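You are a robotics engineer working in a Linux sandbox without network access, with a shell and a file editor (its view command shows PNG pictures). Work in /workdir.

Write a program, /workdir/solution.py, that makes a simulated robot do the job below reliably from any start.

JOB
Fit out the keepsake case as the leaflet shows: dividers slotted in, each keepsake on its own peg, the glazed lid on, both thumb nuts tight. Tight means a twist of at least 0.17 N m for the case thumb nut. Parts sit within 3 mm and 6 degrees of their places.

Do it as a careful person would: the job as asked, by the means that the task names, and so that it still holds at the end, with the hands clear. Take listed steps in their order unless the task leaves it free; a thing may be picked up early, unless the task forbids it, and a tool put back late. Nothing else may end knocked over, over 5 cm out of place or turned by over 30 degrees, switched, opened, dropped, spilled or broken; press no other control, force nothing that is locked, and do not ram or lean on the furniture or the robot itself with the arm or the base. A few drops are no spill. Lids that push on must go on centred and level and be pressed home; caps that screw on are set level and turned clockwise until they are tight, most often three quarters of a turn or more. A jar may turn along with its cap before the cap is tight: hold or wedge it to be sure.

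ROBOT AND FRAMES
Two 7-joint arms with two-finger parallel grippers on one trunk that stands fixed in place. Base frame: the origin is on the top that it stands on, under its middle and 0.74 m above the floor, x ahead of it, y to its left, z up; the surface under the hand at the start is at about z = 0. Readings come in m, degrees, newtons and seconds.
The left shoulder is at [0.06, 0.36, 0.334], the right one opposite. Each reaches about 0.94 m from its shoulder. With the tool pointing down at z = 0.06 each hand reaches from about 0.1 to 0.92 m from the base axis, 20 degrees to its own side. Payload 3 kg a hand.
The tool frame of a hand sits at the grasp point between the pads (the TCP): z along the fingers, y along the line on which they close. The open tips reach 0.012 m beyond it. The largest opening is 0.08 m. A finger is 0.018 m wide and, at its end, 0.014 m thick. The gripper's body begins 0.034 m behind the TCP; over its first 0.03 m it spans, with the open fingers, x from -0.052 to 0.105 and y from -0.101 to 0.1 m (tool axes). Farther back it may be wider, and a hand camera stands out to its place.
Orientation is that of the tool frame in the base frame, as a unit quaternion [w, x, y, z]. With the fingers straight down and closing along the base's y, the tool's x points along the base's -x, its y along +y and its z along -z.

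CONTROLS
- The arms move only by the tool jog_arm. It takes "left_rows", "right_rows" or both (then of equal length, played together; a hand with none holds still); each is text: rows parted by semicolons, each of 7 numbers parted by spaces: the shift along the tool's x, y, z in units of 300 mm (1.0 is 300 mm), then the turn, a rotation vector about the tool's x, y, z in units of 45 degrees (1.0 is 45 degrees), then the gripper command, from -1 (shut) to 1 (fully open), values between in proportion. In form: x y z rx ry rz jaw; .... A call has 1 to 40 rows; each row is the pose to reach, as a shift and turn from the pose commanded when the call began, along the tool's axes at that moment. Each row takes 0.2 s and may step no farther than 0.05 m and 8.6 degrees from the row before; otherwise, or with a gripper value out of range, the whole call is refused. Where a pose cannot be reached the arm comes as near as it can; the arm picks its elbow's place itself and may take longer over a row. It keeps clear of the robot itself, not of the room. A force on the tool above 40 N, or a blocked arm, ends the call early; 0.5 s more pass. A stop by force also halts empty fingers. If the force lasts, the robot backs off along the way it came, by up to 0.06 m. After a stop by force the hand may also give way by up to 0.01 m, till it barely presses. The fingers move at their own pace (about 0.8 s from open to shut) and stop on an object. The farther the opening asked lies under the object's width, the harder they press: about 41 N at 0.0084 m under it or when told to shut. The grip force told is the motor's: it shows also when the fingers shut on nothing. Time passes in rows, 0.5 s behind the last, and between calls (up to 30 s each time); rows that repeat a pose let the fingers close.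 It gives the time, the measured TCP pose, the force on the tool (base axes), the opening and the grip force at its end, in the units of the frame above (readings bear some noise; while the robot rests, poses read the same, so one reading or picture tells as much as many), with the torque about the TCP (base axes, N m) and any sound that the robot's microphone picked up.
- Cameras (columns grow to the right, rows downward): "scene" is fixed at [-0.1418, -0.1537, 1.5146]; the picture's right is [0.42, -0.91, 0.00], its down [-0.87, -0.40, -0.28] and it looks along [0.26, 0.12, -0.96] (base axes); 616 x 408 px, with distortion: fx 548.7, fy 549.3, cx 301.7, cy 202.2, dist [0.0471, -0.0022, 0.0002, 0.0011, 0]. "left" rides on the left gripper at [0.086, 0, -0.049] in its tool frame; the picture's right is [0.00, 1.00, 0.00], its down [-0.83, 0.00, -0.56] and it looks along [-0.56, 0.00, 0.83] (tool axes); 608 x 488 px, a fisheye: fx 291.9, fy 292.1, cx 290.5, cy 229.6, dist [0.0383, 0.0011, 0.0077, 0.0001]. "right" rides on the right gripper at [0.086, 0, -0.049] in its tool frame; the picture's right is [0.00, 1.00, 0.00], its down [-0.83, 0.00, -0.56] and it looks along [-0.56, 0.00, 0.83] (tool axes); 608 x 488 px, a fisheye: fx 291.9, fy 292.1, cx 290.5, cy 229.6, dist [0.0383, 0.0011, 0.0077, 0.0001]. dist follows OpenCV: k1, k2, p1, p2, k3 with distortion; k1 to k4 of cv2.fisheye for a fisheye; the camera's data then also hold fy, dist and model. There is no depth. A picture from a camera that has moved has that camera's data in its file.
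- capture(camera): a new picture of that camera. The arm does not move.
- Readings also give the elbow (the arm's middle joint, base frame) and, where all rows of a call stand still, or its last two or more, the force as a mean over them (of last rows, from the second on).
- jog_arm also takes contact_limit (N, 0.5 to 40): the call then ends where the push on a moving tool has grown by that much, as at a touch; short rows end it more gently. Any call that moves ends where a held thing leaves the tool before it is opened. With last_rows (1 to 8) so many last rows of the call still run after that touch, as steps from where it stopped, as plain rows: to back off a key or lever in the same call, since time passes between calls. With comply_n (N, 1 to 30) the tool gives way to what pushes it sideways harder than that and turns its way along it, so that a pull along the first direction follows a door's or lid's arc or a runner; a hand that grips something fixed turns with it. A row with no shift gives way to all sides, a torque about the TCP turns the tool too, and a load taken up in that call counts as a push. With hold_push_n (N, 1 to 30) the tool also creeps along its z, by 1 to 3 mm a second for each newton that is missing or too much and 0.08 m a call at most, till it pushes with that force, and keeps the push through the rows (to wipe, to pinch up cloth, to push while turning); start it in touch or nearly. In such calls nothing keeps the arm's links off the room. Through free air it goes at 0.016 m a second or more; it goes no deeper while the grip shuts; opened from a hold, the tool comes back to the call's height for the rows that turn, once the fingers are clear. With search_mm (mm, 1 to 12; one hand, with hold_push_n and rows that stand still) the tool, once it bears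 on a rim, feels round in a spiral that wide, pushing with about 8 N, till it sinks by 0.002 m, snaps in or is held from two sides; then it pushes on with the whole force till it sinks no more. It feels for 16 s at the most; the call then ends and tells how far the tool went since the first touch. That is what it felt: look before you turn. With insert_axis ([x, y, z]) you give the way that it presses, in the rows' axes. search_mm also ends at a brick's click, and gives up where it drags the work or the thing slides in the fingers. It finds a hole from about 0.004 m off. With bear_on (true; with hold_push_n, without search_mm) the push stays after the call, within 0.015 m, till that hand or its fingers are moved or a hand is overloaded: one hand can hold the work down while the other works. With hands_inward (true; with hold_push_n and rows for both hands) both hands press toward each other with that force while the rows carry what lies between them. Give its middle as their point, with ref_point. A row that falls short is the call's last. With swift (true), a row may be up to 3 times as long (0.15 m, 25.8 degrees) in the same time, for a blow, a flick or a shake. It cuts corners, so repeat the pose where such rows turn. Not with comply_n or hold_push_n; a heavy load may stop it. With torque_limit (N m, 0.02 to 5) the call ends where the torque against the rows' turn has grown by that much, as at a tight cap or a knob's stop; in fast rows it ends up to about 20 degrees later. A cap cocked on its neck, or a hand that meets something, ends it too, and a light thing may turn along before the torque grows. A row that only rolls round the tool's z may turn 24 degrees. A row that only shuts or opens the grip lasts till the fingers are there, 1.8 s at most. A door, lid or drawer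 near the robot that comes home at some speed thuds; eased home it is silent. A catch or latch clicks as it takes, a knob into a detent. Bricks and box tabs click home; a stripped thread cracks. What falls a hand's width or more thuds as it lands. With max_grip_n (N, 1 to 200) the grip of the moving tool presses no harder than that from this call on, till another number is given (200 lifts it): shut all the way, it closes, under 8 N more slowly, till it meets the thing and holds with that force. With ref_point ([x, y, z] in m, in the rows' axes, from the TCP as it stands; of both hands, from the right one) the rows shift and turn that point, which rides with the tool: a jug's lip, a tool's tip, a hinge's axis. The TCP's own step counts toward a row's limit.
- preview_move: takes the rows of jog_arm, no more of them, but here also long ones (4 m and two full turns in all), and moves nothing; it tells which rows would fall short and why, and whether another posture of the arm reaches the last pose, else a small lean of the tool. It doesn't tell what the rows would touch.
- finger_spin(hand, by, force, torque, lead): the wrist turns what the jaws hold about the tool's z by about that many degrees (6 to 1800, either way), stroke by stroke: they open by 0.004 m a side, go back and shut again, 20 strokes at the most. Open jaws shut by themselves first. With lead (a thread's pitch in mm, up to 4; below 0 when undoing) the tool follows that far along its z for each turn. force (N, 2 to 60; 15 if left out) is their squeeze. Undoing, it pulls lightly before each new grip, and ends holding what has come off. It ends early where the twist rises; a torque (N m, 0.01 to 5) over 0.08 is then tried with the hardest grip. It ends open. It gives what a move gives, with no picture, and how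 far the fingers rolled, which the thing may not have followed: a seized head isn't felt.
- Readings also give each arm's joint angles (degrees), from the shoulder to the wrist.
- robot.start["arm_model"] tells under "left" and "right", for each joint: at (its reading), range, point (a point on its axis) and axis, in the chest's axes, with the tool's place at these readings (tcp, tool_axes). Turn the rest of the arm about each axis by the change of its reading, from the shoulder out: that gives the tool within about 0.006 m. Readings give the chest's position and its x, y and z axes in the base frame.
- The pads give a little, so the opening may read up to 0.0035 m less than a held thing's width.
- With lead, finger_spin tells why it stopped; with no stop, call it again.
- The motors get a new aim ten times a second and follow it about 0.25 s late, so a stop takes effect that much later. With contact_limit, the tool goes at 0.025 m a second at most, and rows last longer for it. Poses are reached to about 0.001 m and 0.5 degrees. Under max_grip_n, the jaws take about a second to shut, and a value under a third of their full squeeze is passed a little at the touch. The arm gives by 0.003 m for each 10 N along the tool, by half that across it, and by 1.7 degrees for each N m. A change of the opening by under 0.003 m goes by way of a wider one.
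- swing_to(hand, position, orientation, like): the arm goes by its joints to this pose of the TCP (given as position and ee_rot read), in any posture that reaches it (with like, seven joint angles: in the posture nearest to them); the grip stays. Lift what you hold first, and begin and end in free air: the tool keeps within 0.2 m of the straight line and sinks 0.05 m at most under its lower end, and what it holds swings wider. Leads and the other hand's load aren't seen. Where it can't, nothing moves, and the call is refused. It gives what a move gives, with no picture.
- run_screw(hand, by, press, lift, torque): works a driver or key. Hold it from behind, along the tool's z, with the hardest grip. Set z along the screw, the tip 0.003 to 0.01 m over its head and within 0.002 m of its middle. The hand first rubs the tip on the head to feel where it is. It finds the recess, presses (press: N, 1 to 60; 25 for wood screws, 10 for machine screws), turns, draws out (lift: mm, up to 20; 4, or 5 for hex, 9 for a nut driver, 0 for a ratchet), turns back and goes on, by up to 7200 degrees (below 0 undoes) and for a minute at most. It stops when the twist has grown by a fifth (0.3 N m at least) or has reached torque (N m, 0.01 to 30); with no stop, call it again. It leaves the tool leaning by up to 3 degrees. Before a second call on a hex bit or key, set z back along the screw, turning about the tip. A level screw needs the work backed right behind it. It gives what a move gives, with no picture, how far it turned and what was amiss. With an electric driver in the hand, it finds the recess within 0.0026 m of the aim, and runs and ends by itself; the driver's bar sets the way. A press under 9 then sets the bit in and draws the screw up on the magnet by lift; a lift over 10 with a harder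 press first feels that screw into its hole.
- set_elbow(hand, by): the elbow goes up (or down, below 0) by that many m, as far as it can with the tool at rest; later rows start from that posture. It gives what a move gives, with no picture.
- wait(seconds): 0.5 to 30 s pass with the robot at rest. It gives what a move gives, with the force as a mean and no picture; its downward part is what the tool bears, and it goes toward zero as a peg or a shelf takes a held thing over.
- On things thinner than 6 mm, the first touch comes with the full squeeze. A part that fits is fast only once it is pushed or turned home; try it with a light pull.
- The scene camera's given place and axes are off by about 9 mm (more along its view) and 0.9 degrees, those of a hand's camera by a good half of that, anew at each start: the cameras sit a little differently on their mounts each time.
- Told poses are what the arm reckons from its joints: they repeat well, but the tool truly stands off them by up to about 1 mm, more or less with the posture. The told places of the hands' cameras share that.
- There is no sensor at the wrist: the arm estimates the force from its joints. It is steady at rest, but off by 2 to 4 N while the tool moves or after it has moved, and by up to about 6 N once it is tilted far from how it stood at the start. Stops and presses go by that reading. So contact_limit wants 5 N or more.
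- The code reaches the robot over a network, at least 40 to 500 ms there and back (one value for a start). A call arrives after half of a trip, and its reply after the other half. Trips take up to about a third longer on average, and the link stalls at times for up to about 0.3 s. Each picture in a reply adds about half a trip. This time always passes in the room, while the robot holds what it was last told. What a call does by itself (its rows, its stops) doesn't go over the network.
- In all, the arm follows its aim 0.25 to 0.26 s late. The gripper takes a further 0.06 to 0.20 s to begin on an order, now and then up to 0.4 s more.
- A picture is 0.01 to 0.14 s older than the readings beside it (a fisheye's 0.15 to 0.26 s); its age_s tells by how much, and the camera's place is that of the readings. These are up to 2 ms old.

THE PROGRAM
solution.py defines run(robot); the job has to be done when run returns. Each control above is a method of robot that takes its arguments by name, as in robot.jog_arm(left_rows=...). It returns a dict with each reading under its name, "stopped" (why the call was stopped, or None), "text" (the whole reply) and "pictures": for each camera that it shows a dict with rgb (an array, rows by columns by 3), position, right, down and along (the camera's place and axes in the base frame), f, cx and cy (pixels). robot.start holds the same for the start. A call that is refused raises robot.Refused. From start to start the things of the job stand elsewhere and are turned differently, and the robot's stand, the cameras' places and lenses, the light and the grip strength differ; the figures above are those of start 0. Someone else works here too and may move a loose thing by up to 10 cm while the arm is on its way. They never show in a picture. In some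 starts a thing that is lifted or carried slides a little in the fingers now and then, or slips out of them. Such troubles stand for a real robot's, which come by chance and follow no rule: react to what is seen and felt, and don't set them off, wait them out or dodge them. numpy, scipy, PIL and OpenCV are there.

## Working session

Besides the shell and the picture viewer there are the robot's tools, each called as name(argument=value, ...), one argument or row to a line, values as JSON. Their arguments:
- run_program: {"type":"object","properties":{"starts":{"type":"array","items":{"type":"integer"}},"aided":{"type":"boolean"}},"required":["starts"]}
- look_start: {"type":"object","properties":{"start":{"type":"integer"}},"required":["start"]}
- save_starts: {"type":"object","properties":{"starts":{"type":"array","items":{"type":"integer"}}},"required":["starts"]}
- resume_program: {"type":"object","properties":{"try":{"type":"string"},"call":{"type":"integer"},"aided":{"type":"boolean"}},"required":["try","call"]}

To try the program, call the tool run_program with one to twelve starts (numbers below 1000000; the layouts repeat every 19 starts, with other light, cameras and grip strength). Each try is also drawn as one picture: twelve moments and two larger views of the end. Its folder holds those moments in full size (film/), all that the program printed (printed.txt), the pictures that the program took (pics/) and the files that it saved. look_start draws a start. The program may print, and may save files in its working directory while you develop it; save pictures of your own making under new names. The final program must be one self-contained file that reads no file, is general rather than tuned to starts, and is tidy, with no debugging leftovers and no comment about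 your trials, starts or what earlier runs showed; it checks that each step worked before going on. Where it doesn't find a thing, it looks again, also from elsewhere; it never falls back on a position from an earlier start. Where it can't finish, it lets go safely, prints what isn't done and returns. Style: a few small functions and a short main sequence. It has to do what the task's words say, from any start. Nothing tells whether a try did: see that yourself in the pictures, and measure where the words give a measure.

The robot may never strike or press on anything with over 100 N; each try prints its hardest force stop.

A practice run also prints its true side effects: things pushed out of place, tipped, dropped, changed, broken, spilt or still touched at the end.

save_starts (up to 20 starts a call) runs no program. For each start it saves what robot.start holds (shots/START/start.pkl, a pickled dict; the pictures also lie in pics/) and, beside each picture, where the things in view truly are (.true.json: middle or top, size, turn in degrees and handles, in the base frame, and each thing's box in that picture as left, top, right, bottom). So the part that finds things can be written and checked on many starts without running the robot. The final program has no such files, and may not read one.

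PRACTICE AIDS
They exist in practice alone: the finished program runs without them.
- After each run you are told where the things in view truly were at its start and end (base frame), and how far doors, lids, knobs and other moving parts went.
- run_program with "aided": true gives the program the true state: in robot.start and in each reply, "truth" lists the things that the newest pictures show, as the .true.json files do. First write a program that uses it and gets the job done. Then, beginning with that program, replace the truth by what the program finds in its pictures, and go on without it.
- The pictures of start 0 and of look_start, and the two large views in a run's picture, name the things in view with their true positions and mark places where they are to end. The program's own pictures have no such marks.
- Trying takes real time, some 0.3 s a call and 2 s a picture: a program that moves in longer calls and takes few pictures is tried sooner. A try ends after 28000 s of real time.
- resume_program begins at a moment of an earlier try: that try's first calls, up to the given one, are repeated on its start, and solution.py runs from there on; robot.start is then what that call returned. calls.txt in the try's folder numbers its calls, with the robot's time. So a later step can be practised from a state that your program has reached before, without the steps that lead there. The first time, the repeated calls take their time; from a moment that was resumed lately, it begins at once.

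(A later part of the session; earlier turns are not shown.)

```bash
cd /workdir/dev; cat p7_steps.py
```

```text
# ---------------------------------------------------------------- taking a part

APPROACH = 0.11
DETOUR = 8  # the cost of having to set a part down and take it anew
PITCHES = np.arange(-48, 64, 3)
PITCHED = np.array([tool_frame([0, 0, 0, 0, pitch]) for pitch in PITCHES])
HAND_DEPTHS = np.min(PITCHED[:, 2, :3] @ hand_points(OPEN).T, axis=1)
PAD_SPOTS = np.array([(0, 3), (3, 5), (4, 8), (2, 9.5)]) * MM


def set_down_pose(kind, in_hand):
    """The cost and the tool frame for setting a held thing down at the origin: standing if can be, else lying."""
    poses = PITCHED @ in_hand
    tilts = np.degrees(np.arccos(np.clip(poses[:, 2, 2], -1, 1)))
    depths = np.min(poses[:, 2, :3] @ kind.skin.T, axis=1) + poses[:, 2, 3]
    drops = np.maximum(0, depths - HAND_DEPTHS + 1.5 * MM)
    costs = np.where(tilts < kind.steady, 4 * tilts / kind.steady, 10 + abs(tilts - 90) / 10)
    costs += abs(PITCHES) / 50 + (drops / MM) ** 2 / 2
    best = np.argmin(costs)
    return costs[best], frame(*-(poses[best] @ kind.middle)[:2, 3], drops[best] - depths[best]) @ PITCHED[best]


def upright_grips(kind):
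    """Costs and tool frames, in the part's frame, from which it can go straight into the case."""
    return [(rank * (kind.role == "divider"), frame(yaw=turn) @ handle)
            for turn in kind.turns for rank, handle in enumerate(kind.handles)]


def slanted_grips(part):
    """The same for a keepsake or nut that lies on its side or stands in a tight place, and has to be set down first."""
    waist, into_part = apply(part.pose, part.kind.waist * UP), inverse(part.pose)
    ways = [(0, yaw, 0) for yaw in range(0, 360, 15)]
    if 45 < lean(part.pose) < 135:
        ways = [((askew / 15) ** 2, heading(part.pose, 2) + end + askew, roll)
                for end in (0, 180) for askew in range(-40, 41, 10) for roll in (0, -10, 10)]
    for (cost, yaw, roll), pitch, (low, ahead) in itertools.product(ways, range(-39, 60, 3), PAD_SPOTS):
        grip = into_part @ tool_frame([*waist, yaw, pitch, roll]) @ frame(np.sign(pitch) * low, 0, -ahead)
        yield cost + set_down_pose(part.kind, inverse(grip))[0] + (ahead / (8 * MM)) ** 4, grip


def grip_options(bench, part, grips, gap):
    """Those of the grips that leave the hand room, the easiest first."""
    ranked = []
    for cost, grip in grips:
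        stances = [arm.stance(part.pose @ grip) for arm in bench.arms]
        pitch, roll = stances[0][4:]
        cost += abs(pitch) / 50 + abs(roll) / 6
        if -40 < pitch < 60 and abs(roll) < 16:
            ranked.append((cost + min(map(Arm.strain, bench.arms, stances)), cost, grip))
    for _, cost, grip in sorted((each for each in ranked if each[0] < 40), key=lambda each: each[0]):
        tools = [part.pose @ grip @ frame(z=-back) for back in (APPROACH, 0.06, 0.04, 0.02, 0)]
        if bench.cramp(tools[-1:], gap, part) < np.inf:
            yield cost + bench.cramp(tools, gap, part) + 2 * bench.hidden(part, tools[-1]), tools[::4], grip


def approach(bench, part):
    """Bring a hand to a short way from the part. Returns its grip, and whether that lets it put the part in."""
    seat, gap = (bench.case.pose @ part.seat)[:3, 3], part.kind.gap

    def toll(arm, grip):
        """The arm has to reach the seat, and a rolled hand has to lean away from the case's corner there."""
        wrong_roll = arm.sign * stance_of(grip)[5] < -1
        return DETOUR if wrong_roll else min(DETOUR, arm.strain(np.r_[seat, arm.easy_yaw(seat), 0, 0]))

    try:
        move = bench.choose(grip_options(bench, part, upright_grips(part.kind), gap), toll, gap)
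        return move.plan, toll(move.arm, move.plan) < DETOUR
    except Trouble:
        if not part.kind.round:
            raise
    options = itertools.islice(grip_options(bench, part, slanted_grips(part), gap + 0.006), 250)
    return bench.choose(options, either_arm, gap + 0.006).plan, False


def close_in(bench, part, grip):
    """Bring the fingers round the part in steps, keeping it in sight."""
    arm, before, views = bench.arm, part.pose, []
    for back, options in ((0.04, {}), (0, {"contact_limit": 10}), (0, {"contact_limit": 10})):
        views.append(arm.look())
        pose = sharpen(part.kind, before, views, bench.in_front(part)).pose
        edges = fit(part.shape, pose, views[-1:], 0.5, 0.2, (1,), bench.in_front(part))
        paint = likeness(part.kind, pose[None], [Sight(views[-1], bench.obstacles(part), bench.mat)])[1]
        if edges.support < 0.3 or paint < -0.45:
            raise Trouble("it is not where it was")
        part.pose = pose
        arm.move(arm.stance(pose @ grip @ frame(z=-back)), step=0.02, **options)


def draw_aside(bench):
    """Slide the load to where it can rise freely: an arm's base bulges out over what lies at its foot."""
    arm = bench.arm
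    points = apply(arm.tool @ bench.in_hand, bench.load.kind.skin[::3]) + 4 * MM * UP
    shifts = np.vstack([length * SPOKES[::3] for length in np.arange(0, 0.075, 0.01)])
    shift = max(shifts, key=lambda shift: min(bench.room(points + shift), 0.02) - 0.1 * np.linalg.norm(shift))
    bench.taken_at = frame(*shift) @ arm.tool
    arm.move(arm.aim + [*shift[:2], 4 * MM, 0, 0, 0], step=0.005)


def take(bench, part):
    """Grip and lift a part. Tells whether it can go into the case in this grip."""
    grip, direct = approach(bench, part)
    arm, way_in = bench.arm, bench.arm.aim
    close_in(bench, part, grip)
    in_hand = inverse(arm.tool) @ part.pose
    arm.grip(0, part.kind.force)
    arm.grip(0, part.kind.force)
    if arm.opening < 1.5 * MM:
        arm.grip(part.kind.gap)
        raise Trouble("the fingers shut on nothing")
    bench.load, bench.width = part, arm.opening
    bench.in_hand = frame(y=-(in_hand @ grip)[1, 3]) @ in_hand
    part.pose = None
    if part.kind.role == "lid":
        draw_aside(bench)
    arm.move(raised(arm.aim, 0.02), step=0.005)
    if part.kind.round:
        arm.move(way_in)
    return direct


# ---------------------------------------------------------------- putting it down or in

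PLAY = {"divider": ((1, 0.4, 0.2), (0.2, 0.1, 0.4)), "lid": ((1.5, 0.7, 1.5), (3, 2, 0.7))}
NUDGES = np.array([(0, 0), (0, 0), (1, 0), (-1, 0), (0, 1), (0, -1)]) * 1.7 * MM


def look_at_load(bench):
    """Find how the load sits in the fingers now."""
    view, kind = bench.arm.look(), bench.load.kind
    play = PLAY.get(kind.role, ((2, 0.5, 3), (0.3, 0.3, 0.01)))
    found = fit(Assembly((kind.shape, bench.in_hand)), view.tool, [view], *play, (16, 6, 2, 1))
    if found.support < 0.45:
        raise Trouble("it does not show in the fingers as it should")
    change = inverse(view.tool) @ found.pose
    if kind.round:
        # One picture tells little along the line of sight, so only a clear slide counts.
        sight = (bench.in_hand @ kind.middle - CAMERA_MOUNT)[:3, 3]
        slide = change[2, 3] - change[0, 3] * sight[2] / sight[0]
        change = frame(z=slide * (abs(slide) > 2 * MM))
    bench.in_hand = change @ bench.in_hand
    return view


def let_go(bench, kind):
    """Open the fingers a little and draw them back."""
    arm = bench.arm
    arm.grip(arm.opening + (0.012 if kind.role == "lid" else 3.5 * MM))
    bench.load = None
    for back, step in ((0.02, 0.005), (0.045, 0.02)):
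        arm.move(arm.stance(tool_frame(arm.aim) @ frame(z=-back)), step=step)


def free_spots(bench, count=16):
    """Places with the most room about them, on the mat if can be."""
    spots = np.array([(x, y, 0.02) for x in np.arange(0.18, 0.52, 0.02) for y in np.arange(-0.3, 0.56, 0.02)])
    spots = spots[np.ptp(bench.ground(spots[:, None] + 0.035 * SPOKES), axis=1) == 0]
    merit = np.minimum(bench.clearance(spots), 0.09) - 0.1 * np.abs(spots[:, 1]) + 2 * bench.ground(spots)
    return [frame(x, y, bench.ground(np.array([x, y, 0]))) for x, y, _ in spots[np.argsort(-merit)[:count * 4:4]]]


def rest_options(bench, kind):
    """Ways to set the load down where it can be seen and taken again; the lid goes back where it was."""
    if kind.role == "lid":
        yield 0, [frame(z=0.04) @ bench.taken_at, bench.taken_at], None
        return
    tool = set_down_pose(kind, bench.in_hand)[1]
    for spot, yaw in itertools.product(free_spots(bench), range(0, 360, 30)):
        down = spot @ frame(yaw=yaw) @ tool
        tools, rest = [frame(z=0.04) @ down, down, down @ frame(z=-0.065)], down @ bench.in_hand
        skin = apply(rest, kind.skin)
        if bench.clearance(skin).min() > 0.01 and (kind.round or np.all(bench.ground(skin))):
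            cost = bench.cramp(tools, kind.gap) + 10 * abs(spot[1, 3])
            if lean(rest) > 45:
                next_tool = tool_frame([*(rest @ kind.middle)[:2, 3], spot[2, 3] + 0.02, heading(rest, 2) + 180, -30, 0])
                cost += min(20, bench.cramp([next_tool], kind.gap) + min(arm.strain(arm.stance(next_tool)) for arm in bench.arms))
            yield cost, tools, None


def set_down(bench):
    """Put the load on a free spot, upright if the grip allows, to take it anew."""
    part, arm = bench.load, bench.arm
    stance = bench.choose(rest_options(bench, part.kind)).stances[1]
    arm.lower(raised(stance, -2 * MM), 1.2 * MM, 6 if part.kind.round else 15)
    pose, part.doubtful = tool_frame(stance) @ bench.in_hand, part.kind.round
    part.pose = pose if part.kind.round else level(pose, MAT_Z)
    let_go(bench, part.kind)


def seat_options(bench, part):
    """Ways to hold the part in its seat, by the room that they leave for the hand."""
    kind, hand = part.kind, hand_points(bench.arm.opening + MM)
    unturned = frame(yaw=heading(FINGERS_DOWN @ bench.in_hand)) if kind.round else np.eye(4)
    for yaw, roll in itertools.product(kind.turns, kind.leans):
        seat = part.seat @ frame(yaw=yaw) @ frame(z=0.006, roll=roll) @ frame(z=-0.006) @ unturned
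        tool = bench.case.pose @ seat @ inverse(bench.in_hand)
        room = bench.room(np.vstack([apply(frame(z=over) @ tool, hand) for over in (1.5 * MM, 0.012)]))
        if room > -0.5 * MM:
            yield 2.5 * max(0, 3 - room / MM) + abs(roll) / 10, [frame(z=kind.hover) @ tool, tool], seat


def follow_case(bench, views, hiding=()):
    """Find the case again, for it slides at a light push; tells whether it is about where it was."""
    hiding = [*hiding, *((part.shape, part.pose) for part in bench.parts if part.seated and part.kind.round)]
    case = fit(bench.outfit(), bench.case.pose, views, (3, 3, 0.3), (0.07, 0.07, 0.8), (14, 4, 1), hiding)
    if case.support > 0.5:
        bench.place_case(case.pose)
    return case.support > 0.5


def take_aim(bench, part):
    """Hover over the seat and look at both the part and the case; returns the stance that seats it."""
    arm = bench.arm
    seat = bench.choose(seat_options(bench, part)).plan
    view = look_at_load(bench)
    if not follow_case(bench, [view], [(part.shape, view.tool @ bench.in_hand)]):
        bench.unsure = True
        raise Trouble("the case is not where it was")
    nudge = NUDGES[part.misses % len(NUDGES)]
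    return arm.stance(bench.case.pose @ seat @ inverse(bench.in_hand) @ frame(*nudge) @ inverse(view.tool) @ arm.tool)


def wiggle(entry):
    """Rows that circle outward and inward again while they sink a little way past entry."""
    share = np.linspace(0, 1, 40)
    radius, angle = 3 * MM * (1 - np.abs(2 * share - 1)), 10 * np.pi * share
    return entry + np.c_[radius * np.cos(angle), radius * np.sin(angle), -(1.5 + 4.5 * share) * MM, np.zeros((40, 3))]


def goes_in(arm, kind, goal):
    """Lower the load from just over its seat, and tell whether it got there."""
    near = arm.jog(rows_between([arm.aim, raised(goal, kind.entry + 4 * MM)], 0.01, 8), contact_limit=10)
    if kind.round:
        return near and arm.lower(goal, MM, 7) < kind.home
    return near and arm.jog(wiggle(raised(goal, kind.entry)), contact_limit=25) and arm.lower(goal, 1.4 * MM, 15) < kind.home


def insert(bench, part):
    """Lower the part into its seat; where it catches, lift it and take aim again."""
    # A long part that has caught is turned in the fingers, and soon has to be set straight.
    for _ in range({"divider": 1, "lid": 2}.get(part.kind.role, 4)):
        goal = take_aim(bench, part)
        if goes_in(bench.arm, part.kind, goal):
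            return
        part.misses += 1
        bench.arm.move(raised(goal, part.kind.hover), step=0.005)
    bench.unsure = part.misses % 4 == 0
    raise Trouble("it does not go in")


def check_seat(bench, part):
    """Look whether the part sits in its seat; in doubt, look from other sides too."""
    bench.arm.grip(0.05)
    views = [bench.arm.look()]
    part.seated, part.pose = True, bench.case.pose @ part.seat
    for _ in range(3):
        follow_case(bench, views)
        found = fit(part.shape, part.pose, views, 1, (1.5, 1.5, 0.01) if part.kind.round else 0.3, (4, 1), bench.obstacles(part))
        if found.support > 0.4 and np.all(apart(part.pose, found.pose) < (3 * MM, 6)):
            return
        views += look_from(bench, viewpoints(bench, part, views))
    part.seated, part.pose = False, None
    raise Trouble("it does not sit in its place")


# ---------------------------------------------------------------- the thumb nuts

TIGHT, FIRM = 0.19, 0.32  # twists in N m


def spin(bench, part, nut, by, force, torque):
    """Turn the nut clockwise and centre the fingers on it anew; returns its pose and whether the twist was reached."""
    arm, seat = bench.arm, bench.case.pose @ part.seat
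    reply = arm.read(bench.robot.finger_spin(hand=arm.side, by=by, force=force, torque=torque, lead=1.0))
    arm.aim, arm.gap = arm.at, arm.opening
    guess = frame(*arm.at[:2], max(seat[2, 3], nut[2, 3] - reply["fingers rolled"] / 360 * MM))
    nut, support, _ = fit(part.shape, guess, [arm.look()], (1.5, 1.5, 1), (0.1, 0.1, 0.01))
    if support < 0.5:
        raise Trouble("it did not take the thread")
    part.seated = True
    bench.place_case(frame(*(nut - seat)[:2, 3]) @ bench.case.pose)
    arm.move(np.r_[nut[:2, 3], nut[2, 3] + part.kind.hold, arm.aim[3], 0, 0])
    return nut, bool(reply["stopped"])


def tighten(bench, part):
    """Spin the nut down its stud until it is on the lid and tight, then give it a last firm turn."""
    nut, bench.load, part.slack = bench.arm.tool @ bench.in_hand, None, True
    for by, force in ((360, 20), (1080, 20), (1080, 20), (480, 42), (480, 42)):
        nut, stopped = spin(bench, part, nut, by, force, TIGHT)
        if stopped and nut[2, 3] < part.pose[2, 3] + 2 * MM:
            part.slack = False
            break
    spin(bench, part, nut, 360, 42, FIRM)


# ---------------------------------------------------------------- the job

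def leaflet_parts():
    """The parts in the leaflet's order, with their seats; the case's x runs to the right, its y to the back."""
    keepsakes = ["urchin shell", "pine cone", "thread reel", "table bell",
                 "bottle cork", "chess pawn", "toy lighthouse", "painted egg"]
    return [Thing("long divider", frame(z=FLOOR)),
            *[Thing("short divider", frame(x, 0, FLOOR, 90)) for x in (-CELL, CELL, 0)],
            *[Thing(name, frame((n % 4 - 1.5) * CELL, (0.5 - n // 4) * CELL, FLOOR)) for n, name in enumerate(keepsakes)],
            Thing("lid", frame(z=RIM)),
            *[Thing("thumb nut", frame(x, 0, RIM + LID_HEIGHT)) for x in (STUD_X, -STUD_X)]]


def free_hand(bench):
    """After trouble: set down what the hand still holds, and back away."""
    arm = bench.arm
    arm.read(bench.robot.wait(seconds=0.5))
    try:
        if bench.load and arm.opening > max(0.6 * bench.width, 0.8 * MM):
            arm.jog(rows_between([arm.aim, raised(arm.aim, 0.05)], 0.01, 8))
            return set_down(bench)
        bench.load = None
        arm.move(arm.stance(tool_frame(arm.aim) @ frame(z=-0.04)), step=0.01)
    except (Trouble, bench.robot.Refused) as trouble:
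        print("The hand does not come free:", trouble)
        bench.failed += bench.chosen
        bench.unsure = True


def install(bench, part):
    """Get one part into its place, looking for it again and trying anew after any trouble."""
    for attempt in range(12):
        try:
            if bench.load:
                set_down(bench)
            if attempt in (5, 9):
                forget(bench)
            if not locate(bench, part):
                break
            if not take(bench, part):
                continue
            insert(bench, part)
            if part.kind.role == "nut":
                tighten(bench, part)
            let_go(bench, part.kind)
            return check_seat(bench, part)
        except (Trouble, bench.robot.Refused) as trouble:
            print(f"{part.name}: {trouble}")
            part.doubtful = True
            bench.failed += bench.chosen
            free_hand(bench)
            if part.seated:
                return
    raise Trouble(f"the {part.name} could not be put in its place")


def retire(bench):
    """Put down what the hand may still hold, and take it out of the way."""
    if bench.load:
        free_hand(bench)
    try:
        bench.park()
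    except (Trouble, bench.robot.Refused) as trouble:
        print("The hand is not parked:", trouble)


def run(robot):
    bench = Bench(robot, leaflet_parts())
    try:
        for bench.arm in bench.arms:
            bench.arm.move(raised(bench.arm.aim, max(0, 0.37 - bench.arm.aim[2])))
            bench.park()
        survey(bench)
        note_holders(bench)
        for part in bench.parts:
            install(bench, part)
    except (Trouble, robot.Refused) as trouble:
        print("Stopped:", trouble)
    retire(bench)
    undone = [part.name + " (not felt to be tight)" * part.seated for part in bench.parts if part.slack or not part.seated]
    print("Not done: " + ", ".join(undone) if undone else "The case is fitted out.")
```

```bash
cd /workdir/dev; cat p1_geom.py p4_arm.py
```

```text
"""Fit out the keepsake case: dividers, keepsakes, lid and thumb nuts, in the leaflet's order.

Lengths are in metres and angles in degrees. A frame is a 4 x 4 matrix; a part's frame sits in the
middle of its underside, with z up. A stance is a tool pose as x, y, z, yaw, pitch, roll, where
all angles zero means fingers down and the camera on the robot's side.
"""
import itertools
from collections import namedtuple
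from contextlib import suppress
from functools import cached_property

import cv2
import numpy as np
from scipy.ndimage import gaussian_filter, gaussian_filter1d
from scipy.spatial.transform import Rotation

MM = 0.001
UP = np.array([0.0, 0.0, 1.0])
SPOKES = np.array([[np.cos(angle), np.sin(angle), 0] for angle in np.radians(np.arange(0, 360, 6))])


class Trouble(Exception):
    """A step did not work out."""


# ---------------------------------------------------------------- frames

def frame(x=0.0, y=0.0, z=0.0, yaw=0.0, pitch=0.0, roll=0.0):
    angles = np.radians([yaw, pitch, roll])
    (cy, cp, cr), (sy, sp, sr) = np.cos(angles).tolist(), np.sin(angles).tolist()
    return np.array([[cy * cp, cy * sp * sr - sy * cr, cy * sp * cr + sy * sr, x],
                     [sy * cp, sy * sp * sr + cy * cr, sy * sp * cr - cy * sr, y],
                     [-sp, cp * sr, cp * cr, z], [0, 0, 0, 1]])


def inverse(of):
    return np.linalg.inv(of)


def apply(of, points):
    return np.asarray(points, float) @ of[:3, :3].T + of[:3, 3]


def unit(vectors):
    return vectors / (np.linalg.norm(vectors, axis=-1, keepdims=True) + 1e-12)


def heading(of, axis=0):
    return np.degrees(np.arctan2(of[1, axis], of[0, axis]))


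def lean(of):
    return np.degrees(np.arccos(np.clip(of[2, 2], -1, 1)))


def wrap(angle, period=360):
    return (angle + period / 2) % period - period / 2


def level(of, z):
    return frame(*of[:2, 3], z, heading(of))


def apart(one, other):
    """The distance between two frames and the angle between their z axes."""
    between = inverse(one) @ other
    return np.array([np.linalg.norm(between[:3, 3]), lean(between)])


FINGERS_DOWN = frame(pitch=180)


def tool_frame(stance):
    return frame(*stance) @ FINGERS_DOWN


def stance_of(tool, near_yaw=0.0):
    turn = tool @ FINGERS_DOWN
    pitch, roll = np.degrees(np.arctan2([-turn[2, 0], turn[2, 1]], [np.hypot(*turn[:2, 0]), turn[2, 2]]))
    return np.array([*tool[:3, 3], near_yaw + wrap(heading(turn) - near_yaw), pitch, roll])


# ---------------------------------------------------------------- shapes (sizes given in mm)

class Block:
    """A box with boxes cut out of it; each is (middle x, middle y, length, width, bottom, top)."""

    def __init__(self, box, *cuts):
        boxes = np.array([box, *cuts], float) * MM
        self.middles = np.c_[boxes[:, :2], boxes[:, 4:].mean(1)]
        self.halves = np.c_[boxes[:, 2:4], boxes[:, 5] - boxes[:, 4]] / 2
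        self.height = boxes[0, 5]
        self.points, self.tangents = self._creases()

    def distance(self, points):
        """Roughly how far points are outside; below zero inside."""
        axes = np.moveaxis(points, -1, 0)
        each = [np.max([np.abs(axis - middle) - half for axis, middle, half in zip(axes, *box)], axis=0)
                for box in zip(self.middles, self.halves)]
        return np.max([each[0], *(-cut for cut in each[1:])], axis=0)

    def edges(self, eye):
        return self.points, self.tangents

    def skin(self, spacing=0.005):
        """Points on the faces of the uncut box."""
        middle, half = self.middles[0], self.halves[0]
        steps = np.stack(np.meshgrid(*(np.linspace(-1, 1, int(2 * h / spacing) + 2) for h in half)), axis=-1).reshape(-1, 3)
        return middle + half * steps[np.abs(steps).max(1) == 1]

    def _creases(self):
        points, tangents = [], []
        signs = np.array(list(itertools.product((-1, 1), repeat=2)))
        lows, highs = self.middles - self.halves, self.middles + self.halves
        lows, highs = np.maximum(lows, lows[0]), np.minimum(highs, highs[0])
        for (middle, half), axis, sign in itertools.product(zip((lows + highs) / 2, (highs - lows) / 2), range(3), signs):
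            along, *across = np.roll(np.eye(3), -axis, axis=0)
            count = int(np.clip(half[axis] / (2.5 * MM), 5, 40))
            line = middle + (np.linspace(-1, 1, 2 * count + 1)[1::2, None] * along + sign @ across) * half
            solid = (self.distance(line[:, None] + signs @ across * 0.1 * MM) < 0).sum(1)
            points.extend(line[solid % 2 == 1])
            tangents.extend([along] * np.sum(solid % 2))
        return np.array(points), np.array(tangents)


class Turned:
    """A solid of revolution; its profile is a row of (radius, height) from the foot up."""

    def __init__(self, *profile):
        self.radii, self.heights = np.array(profile, float).T * MM
        self.height, self.radius = self.heights[-1], self.radii.max()

    def radius_at(self, height):
        return np.interp(height, self.heights, self.radii)

    def distance(self, points):
        height = points[..., 2]
        aside = np.sqrt(points[..., 0] ** 2 + points[..., 1] ** 2) - self.radius_at(height)
        return np.max([aside, -height, height - self.height], axis=0)

    def skin(self):
        return np.vstack([radius * SPOKES[::5] + height * UP for radius, height in zip(self.radii, self.heights)])

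    def edges(self, eye):
        """Points on the outline as seen from eye, with the outline's direction."""
        points = [radius * SPOKES + height * UP for radius, height in zip(self.radii, self.heights)]
        tangents = [np.cross(UP, SPOKES)] * len(points)
        for low, high in itertools.pairwise(np.c_[self.radii, self.heights]):
            flare, rise = high - low
            grazing = (low[0] + flare * (eye[2] - low[1]) / rise) / (np.hypot(*eye[:2]) + 1e-9)
            for side in (-1, 1) if abs(grazing) < 1 else ():
                angle = np.arctan2(eye[1], eye[0]) + side * np.arccos(grazing)
                plane = np.array([[np.cos(angle), np.sin(angle), 0], UP])
                share = np.linspace(0, 1, int(np.hypot(flare, rise) / MM) + 2)[1:-1, None]
                points.append((low + share * (high - low)) @ plane)
                tangents.append(np.tile(unit((high - low) @ plane), (len(share), 1)))
        points, tangents = np.vstack(points), np.vstack(tangents)
        behind = ~blocked(self, points, 2 * points - eye, 0.04)
        return points[behind], tangents[behind]


class Assembly:
    """Shapes that belong together, each with its frame."""

    def __init__(self, *members):
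        self.members = members

    def distance(self, points):
        return np.min([shape.distance(apply(inverse(pose), points)) for shape, pose in self.members], axis=0)

    def skin(self):
        return np.vstack([apply(pose, shape.skin()) for shape, pose in self.members])

    def edges(self, eye):
        each = [(pose, *shape.edges(apply(inverse(pose), eye))) for shape, pose in self.members]
        return (np.vstack([apply(pose, points) for pose, points, _ in each]),
                np.vstack([tangents @ pose[:3, :3].T for pose, _, tangents in each]))


def blocked(shape, points, eye, length=0.1):
    """Whether shape stands in the first stretch of the way from each point to eye."""
    way = length * np.linspace(0.1, 1, 48)[:, None] ** 2
    return shape.distance(points[:, None] + unit(eye - points)[:, None] * way).min(1) < -0.1 * MM


MAT_Z = 0.009
FLOOR, RIM, LID_HEIGHT, CELL, STUD_X = 0.008, 0.049, 0.016, 0.062, 0.133
CASE = Block((0, 0, 288, 148, 0, 49), (0, 0, 244, 120, 8, 100))
LONG_DIVIDER = Block((0, 0, 249, 4, 0, 26), *[(x, 0, 4.8, 5, 12.7, 27) for x in (-62, 0, 62)])
SHORT_DIVIDER = Block((0, 0, 124.8, 4, 0, 26), (0, 0, 4.8, 5, -1, 13.3))
LID = Block((0, 0, 288, 148, 0, 16), (0, 0, 244, 116, -40, 56))
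STUDS = Assembly(*[(Turned((6, 49), (6, 73)), frame(x)) for x in (-STUD_X, STUD_X)])
HOLDER = Block((0, 0, 18, 22, 0, 11))
MAT = Block((0, 0, 350, 700, 0, 9))
LEAFLET = Block((100, 0, 200, 420, 0, 323))
WALL = Assembly((Block((272, 0, 200, 3000, 0, 900)), frame()), (Block((254, 0, 200, 3000, 175, 900)), frame()))
ARM_BASE = Assembly((Turned((78, 0), (72, 140), (65, 200), (65, 420)), frame()),
                    (Block((-80, 0, 150, 190, 0, 120)), frame()))
MAST = Assembly((Turned((52, 0), (52, 30), (25, 31), (25, 600)), frame(-0.02)), (Block((-20, 0, 120, 50, 0, 115)), frame()))
SHAPES = {
    "urchin shell": Turned((8.5, 0), (13.5, 3.4), (15, 7), (15, 11.3), (13.3, 16.4), (9.2, 19.7), (3, 22)),
    "pine cone": Turned((7, 0), (11, 4.7), (13.4, 13.6), (12.4, 21.2), (8.1, 30), (3.1, 37)),
    "thread reel": Turned((11.3, 0), (12.8, 1.3), (12.8, 3), (12.1, 3.3), (12.1, 28.7), (12.8, 29), (12.8, 30.7), (11.3, 32)),
    "table bell": Turned((13.7, 0), (14, 1.2), (11.2, 4.5), (9.8, 17.5), (3, 23.5), (2.8, 29), (4.6, 31.1), (1.8, 36)),
    "bottle cork": Turned((11.9, 0), (10.4, 18.1), (13.4, 20.9), (13.6, 29.3), (7.8, 35)),
    "chess pawn": Turned((12.3, 0), (12.9, 6.5), (7.5, 10.5), (4.8, 22), (9.8, 23.3), (5.4, 24.5), (8.1, 30.5),
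                         (7.2, 35.5), (2.5, 38)),
    "toy lighthouse": Turned((12.3, 0), (8.6, 25.5), (10.5, 25.8), (10.5, 27), (6.4, 27.2), (7.1, 31.8), (0.7, 38)),
    "painted egg": Turned((5.9, 0), (10.4, 3.5), (12.4, 8.2), (13.2, 14.8), (12.3, 21.3), (9.7, 27.8), (5.7, 32.6), (1, 35)),
    "thumb nut": Turned((11.5, 0), (12.3, 0.8), (12.3, 9.2), (11.5, 10)),
}


# ---------------------------------------------------------------- arms

OPEN = 0.08
SLACK = np.array([0.5 * MM] * 3 + [0.3] * 3)
TUCKED = [55, -10, -85, 125, 0, 60, -30]


def rows_between(stances, step, turn):
    """Stances along straight lines through the given ones, no farther apart than step and turn."""
    rows = []
    for start, end in itertools.pairwise(np.array(stances, float)):
        count = np.ceil(max(np.linalg.norm((end - start)[:3]) / step, np.abs(end - start)[3:].sum() / turn) - 1e-6)
        rows.extend(np.linspace(start, end, int(count) + 1)[1:])
    return rows or [stances[-1]]


def raised(stance, by):
    return stance + [0, 0, by, 0, 0, 0]


class Arm:
    """One arm. Its measured stance (at) stays within SLACK of the one last asked for (aim)."""

    def __init__(self, robot, side):
        self.robot, self.side = robot, side
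        self.sign = 1 if side == "left" else -1
        self.shoulder = np.array(robot.start["arm_model"][side]["point"][0][:2])
        self.rest = np.array([0.45, 0.62 * self.sign, 0.38, 0, 0, 0])
        self.gap, self.mount = OPEN, None
        self.read(robot.start)
        self.aim = self.at

    def read(self, reply):
        w, *xyz = reply[self.side + "_ee_rot"]
        self.tool = frame(*reply[self.side + "_position"])
        self.tool[:3, :3] = Rotation.from_quat([*xyz, w]).as_matrix()
        joints = reply[self.side + "_joint angles"]
        self.at = stance_of(self.tool, self.easy_yaw(self.tool[:3, 3]) + self.sign * (joints[6] + 45) / 2)
        self.opening = reply[self.side + "_opening"]
        self.contorted = abs(joints[2]) > 80
        return reply

    def polar(self, point):
        x, y = point[:2] - self.shoulder
        return np.array([np.hypot(x, y), np.degrees(np.arctan2(y, x))])

    def easy_yaw(self, point):
        """The yaw at which the wrist is in the middle of its range."""
        return self.polar(point)[1] - 45 * self.sign

    def stance(self, tool):
        return stance_of(tool, self.easy_yaw(tool[:3, 3]))

    def strain(self, stance):
        """A cost for how near a stance is to the limits of reach and of the wrist, and the wrist to the mast."""
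        wrist = apply(tool_frame(stance), [0, 0, -0.21])
        radius, turn = self.polar(wrist)[0], abs(stance[3] - self.easy_yaw(stance))
        if turn > 152 or not 0.24 < radius < 0.82:
            return np.inf
        return (turn / 110) ** 4 + max(0, 50 * (0.335 - radius), 30 * (radius - 0.7), 40 * (0.15 - np.hypot(*wrist[:2])))

    def text(self, rows):
        moves = [inverse(tool_frame(self.aim)) @ tool_frame(row) for row in rows]
        numbers = [(*move[:3, 3] / 0.3, *Rotation.from_matrix(move[:3, :3]).as_rotvec(degrees=True) / 45,
                    2 * self.gap / OPEN - 1) for move in moves]
        return {self.side + "_rows": "; ".join(" ".join(f"{value:.6f}" for value in row) for row in numbers)}

    def jog(self, rows, **options):
        """Play rows; tells whether they all ran."""
        for first in range(0, len(rows), 40):
            chunk = rows[first:first + 40]
            stopped = self.read(self.robot.jog_arm(**self.text(chunk), **options))["stopped"]
            astray = np.any(np.abs(self.at - chunk[-1]) > 16 * SLACK)
            self.aim = self.at if stopped or astray else chunk[-1]
            if "left the tool" in str(stopped):
                raise Trouble("it slipped out of the fingers")
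            if stopped or astray:
                return False
        return True

    def move(self, *stances, step=0.04, turn=8.0, **options):
        """Go in straight lines through free air."""
        through = self.jog(rows_between([self.aim, *stances], step, turn), **options)
        if not through and np.any(np.abs(self.at - stances[-1]) > 6 * SLACK):
            raise Trouble(f"the {self.side} hand did not get through")
        self.aim = self.at + np.clip(self.aim - self.at, -SLACK, SLACK)

    def tuck(self):
        """Swing to the resting place, if can be in a posture that turns the shoulder out of the other hand's way."""
        with suppress(self.robot.Refused):
            self.read(self.robot.swing_to(hand=self.side, position=self.rest[:3].tolist(), orientation=[0, 0, 1, 0], like=TUCKED))
        self.aim = self.at

    def arc(self, start, end):
        """Stances from start to end that swing round the shoulder."""
        ends = [np.r_[self.polar(stance), stance[2:]] for stance in (start, end)]
        count = int(np.linalg.norm((end - start)[:3]) / 0.038) + 2
        return [np.r_[self.shoulder + apply(frame(yaw=azimuth), [radius, 0, 0])[:2], rest]
                for radius, azimuth, *rest in np.linspace(*ends, count)]

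    def reaches(self, stances):
        rows = rows_between([self.aim, *stances], 0.04, 12)
        rows = [rows[index] for index in np.unique(np.linspace(0, len(rows) - 1, 40).round().astype(int))]
        return "every row is in reach" in self.robot.preview_move(**self.text(rows))

    def grip(self, gap, force=200):
        self.gap = float(np.clip(gap, 0, OPEN))
        self.jog([self.aim] * 3, max_grip_n=force)

    def lower(self, stance, step, limit):
        """Feel down to stance; tells how much higher the hand stays."""
        self.jog(rows_between([self.aim, raised(stance, -2 * MM)], step, 8), contact_limit=limit)
        return self.at[2] - stance[2]

    def look(self):
        self.read(self.robot.wait(seconds=0.5))
        picture = self.robot.capture(camera=self.side)["pictures"][self.side]
        return View(picture, self.opening, np.eye(4) if self.mount is None else self.mount)
```

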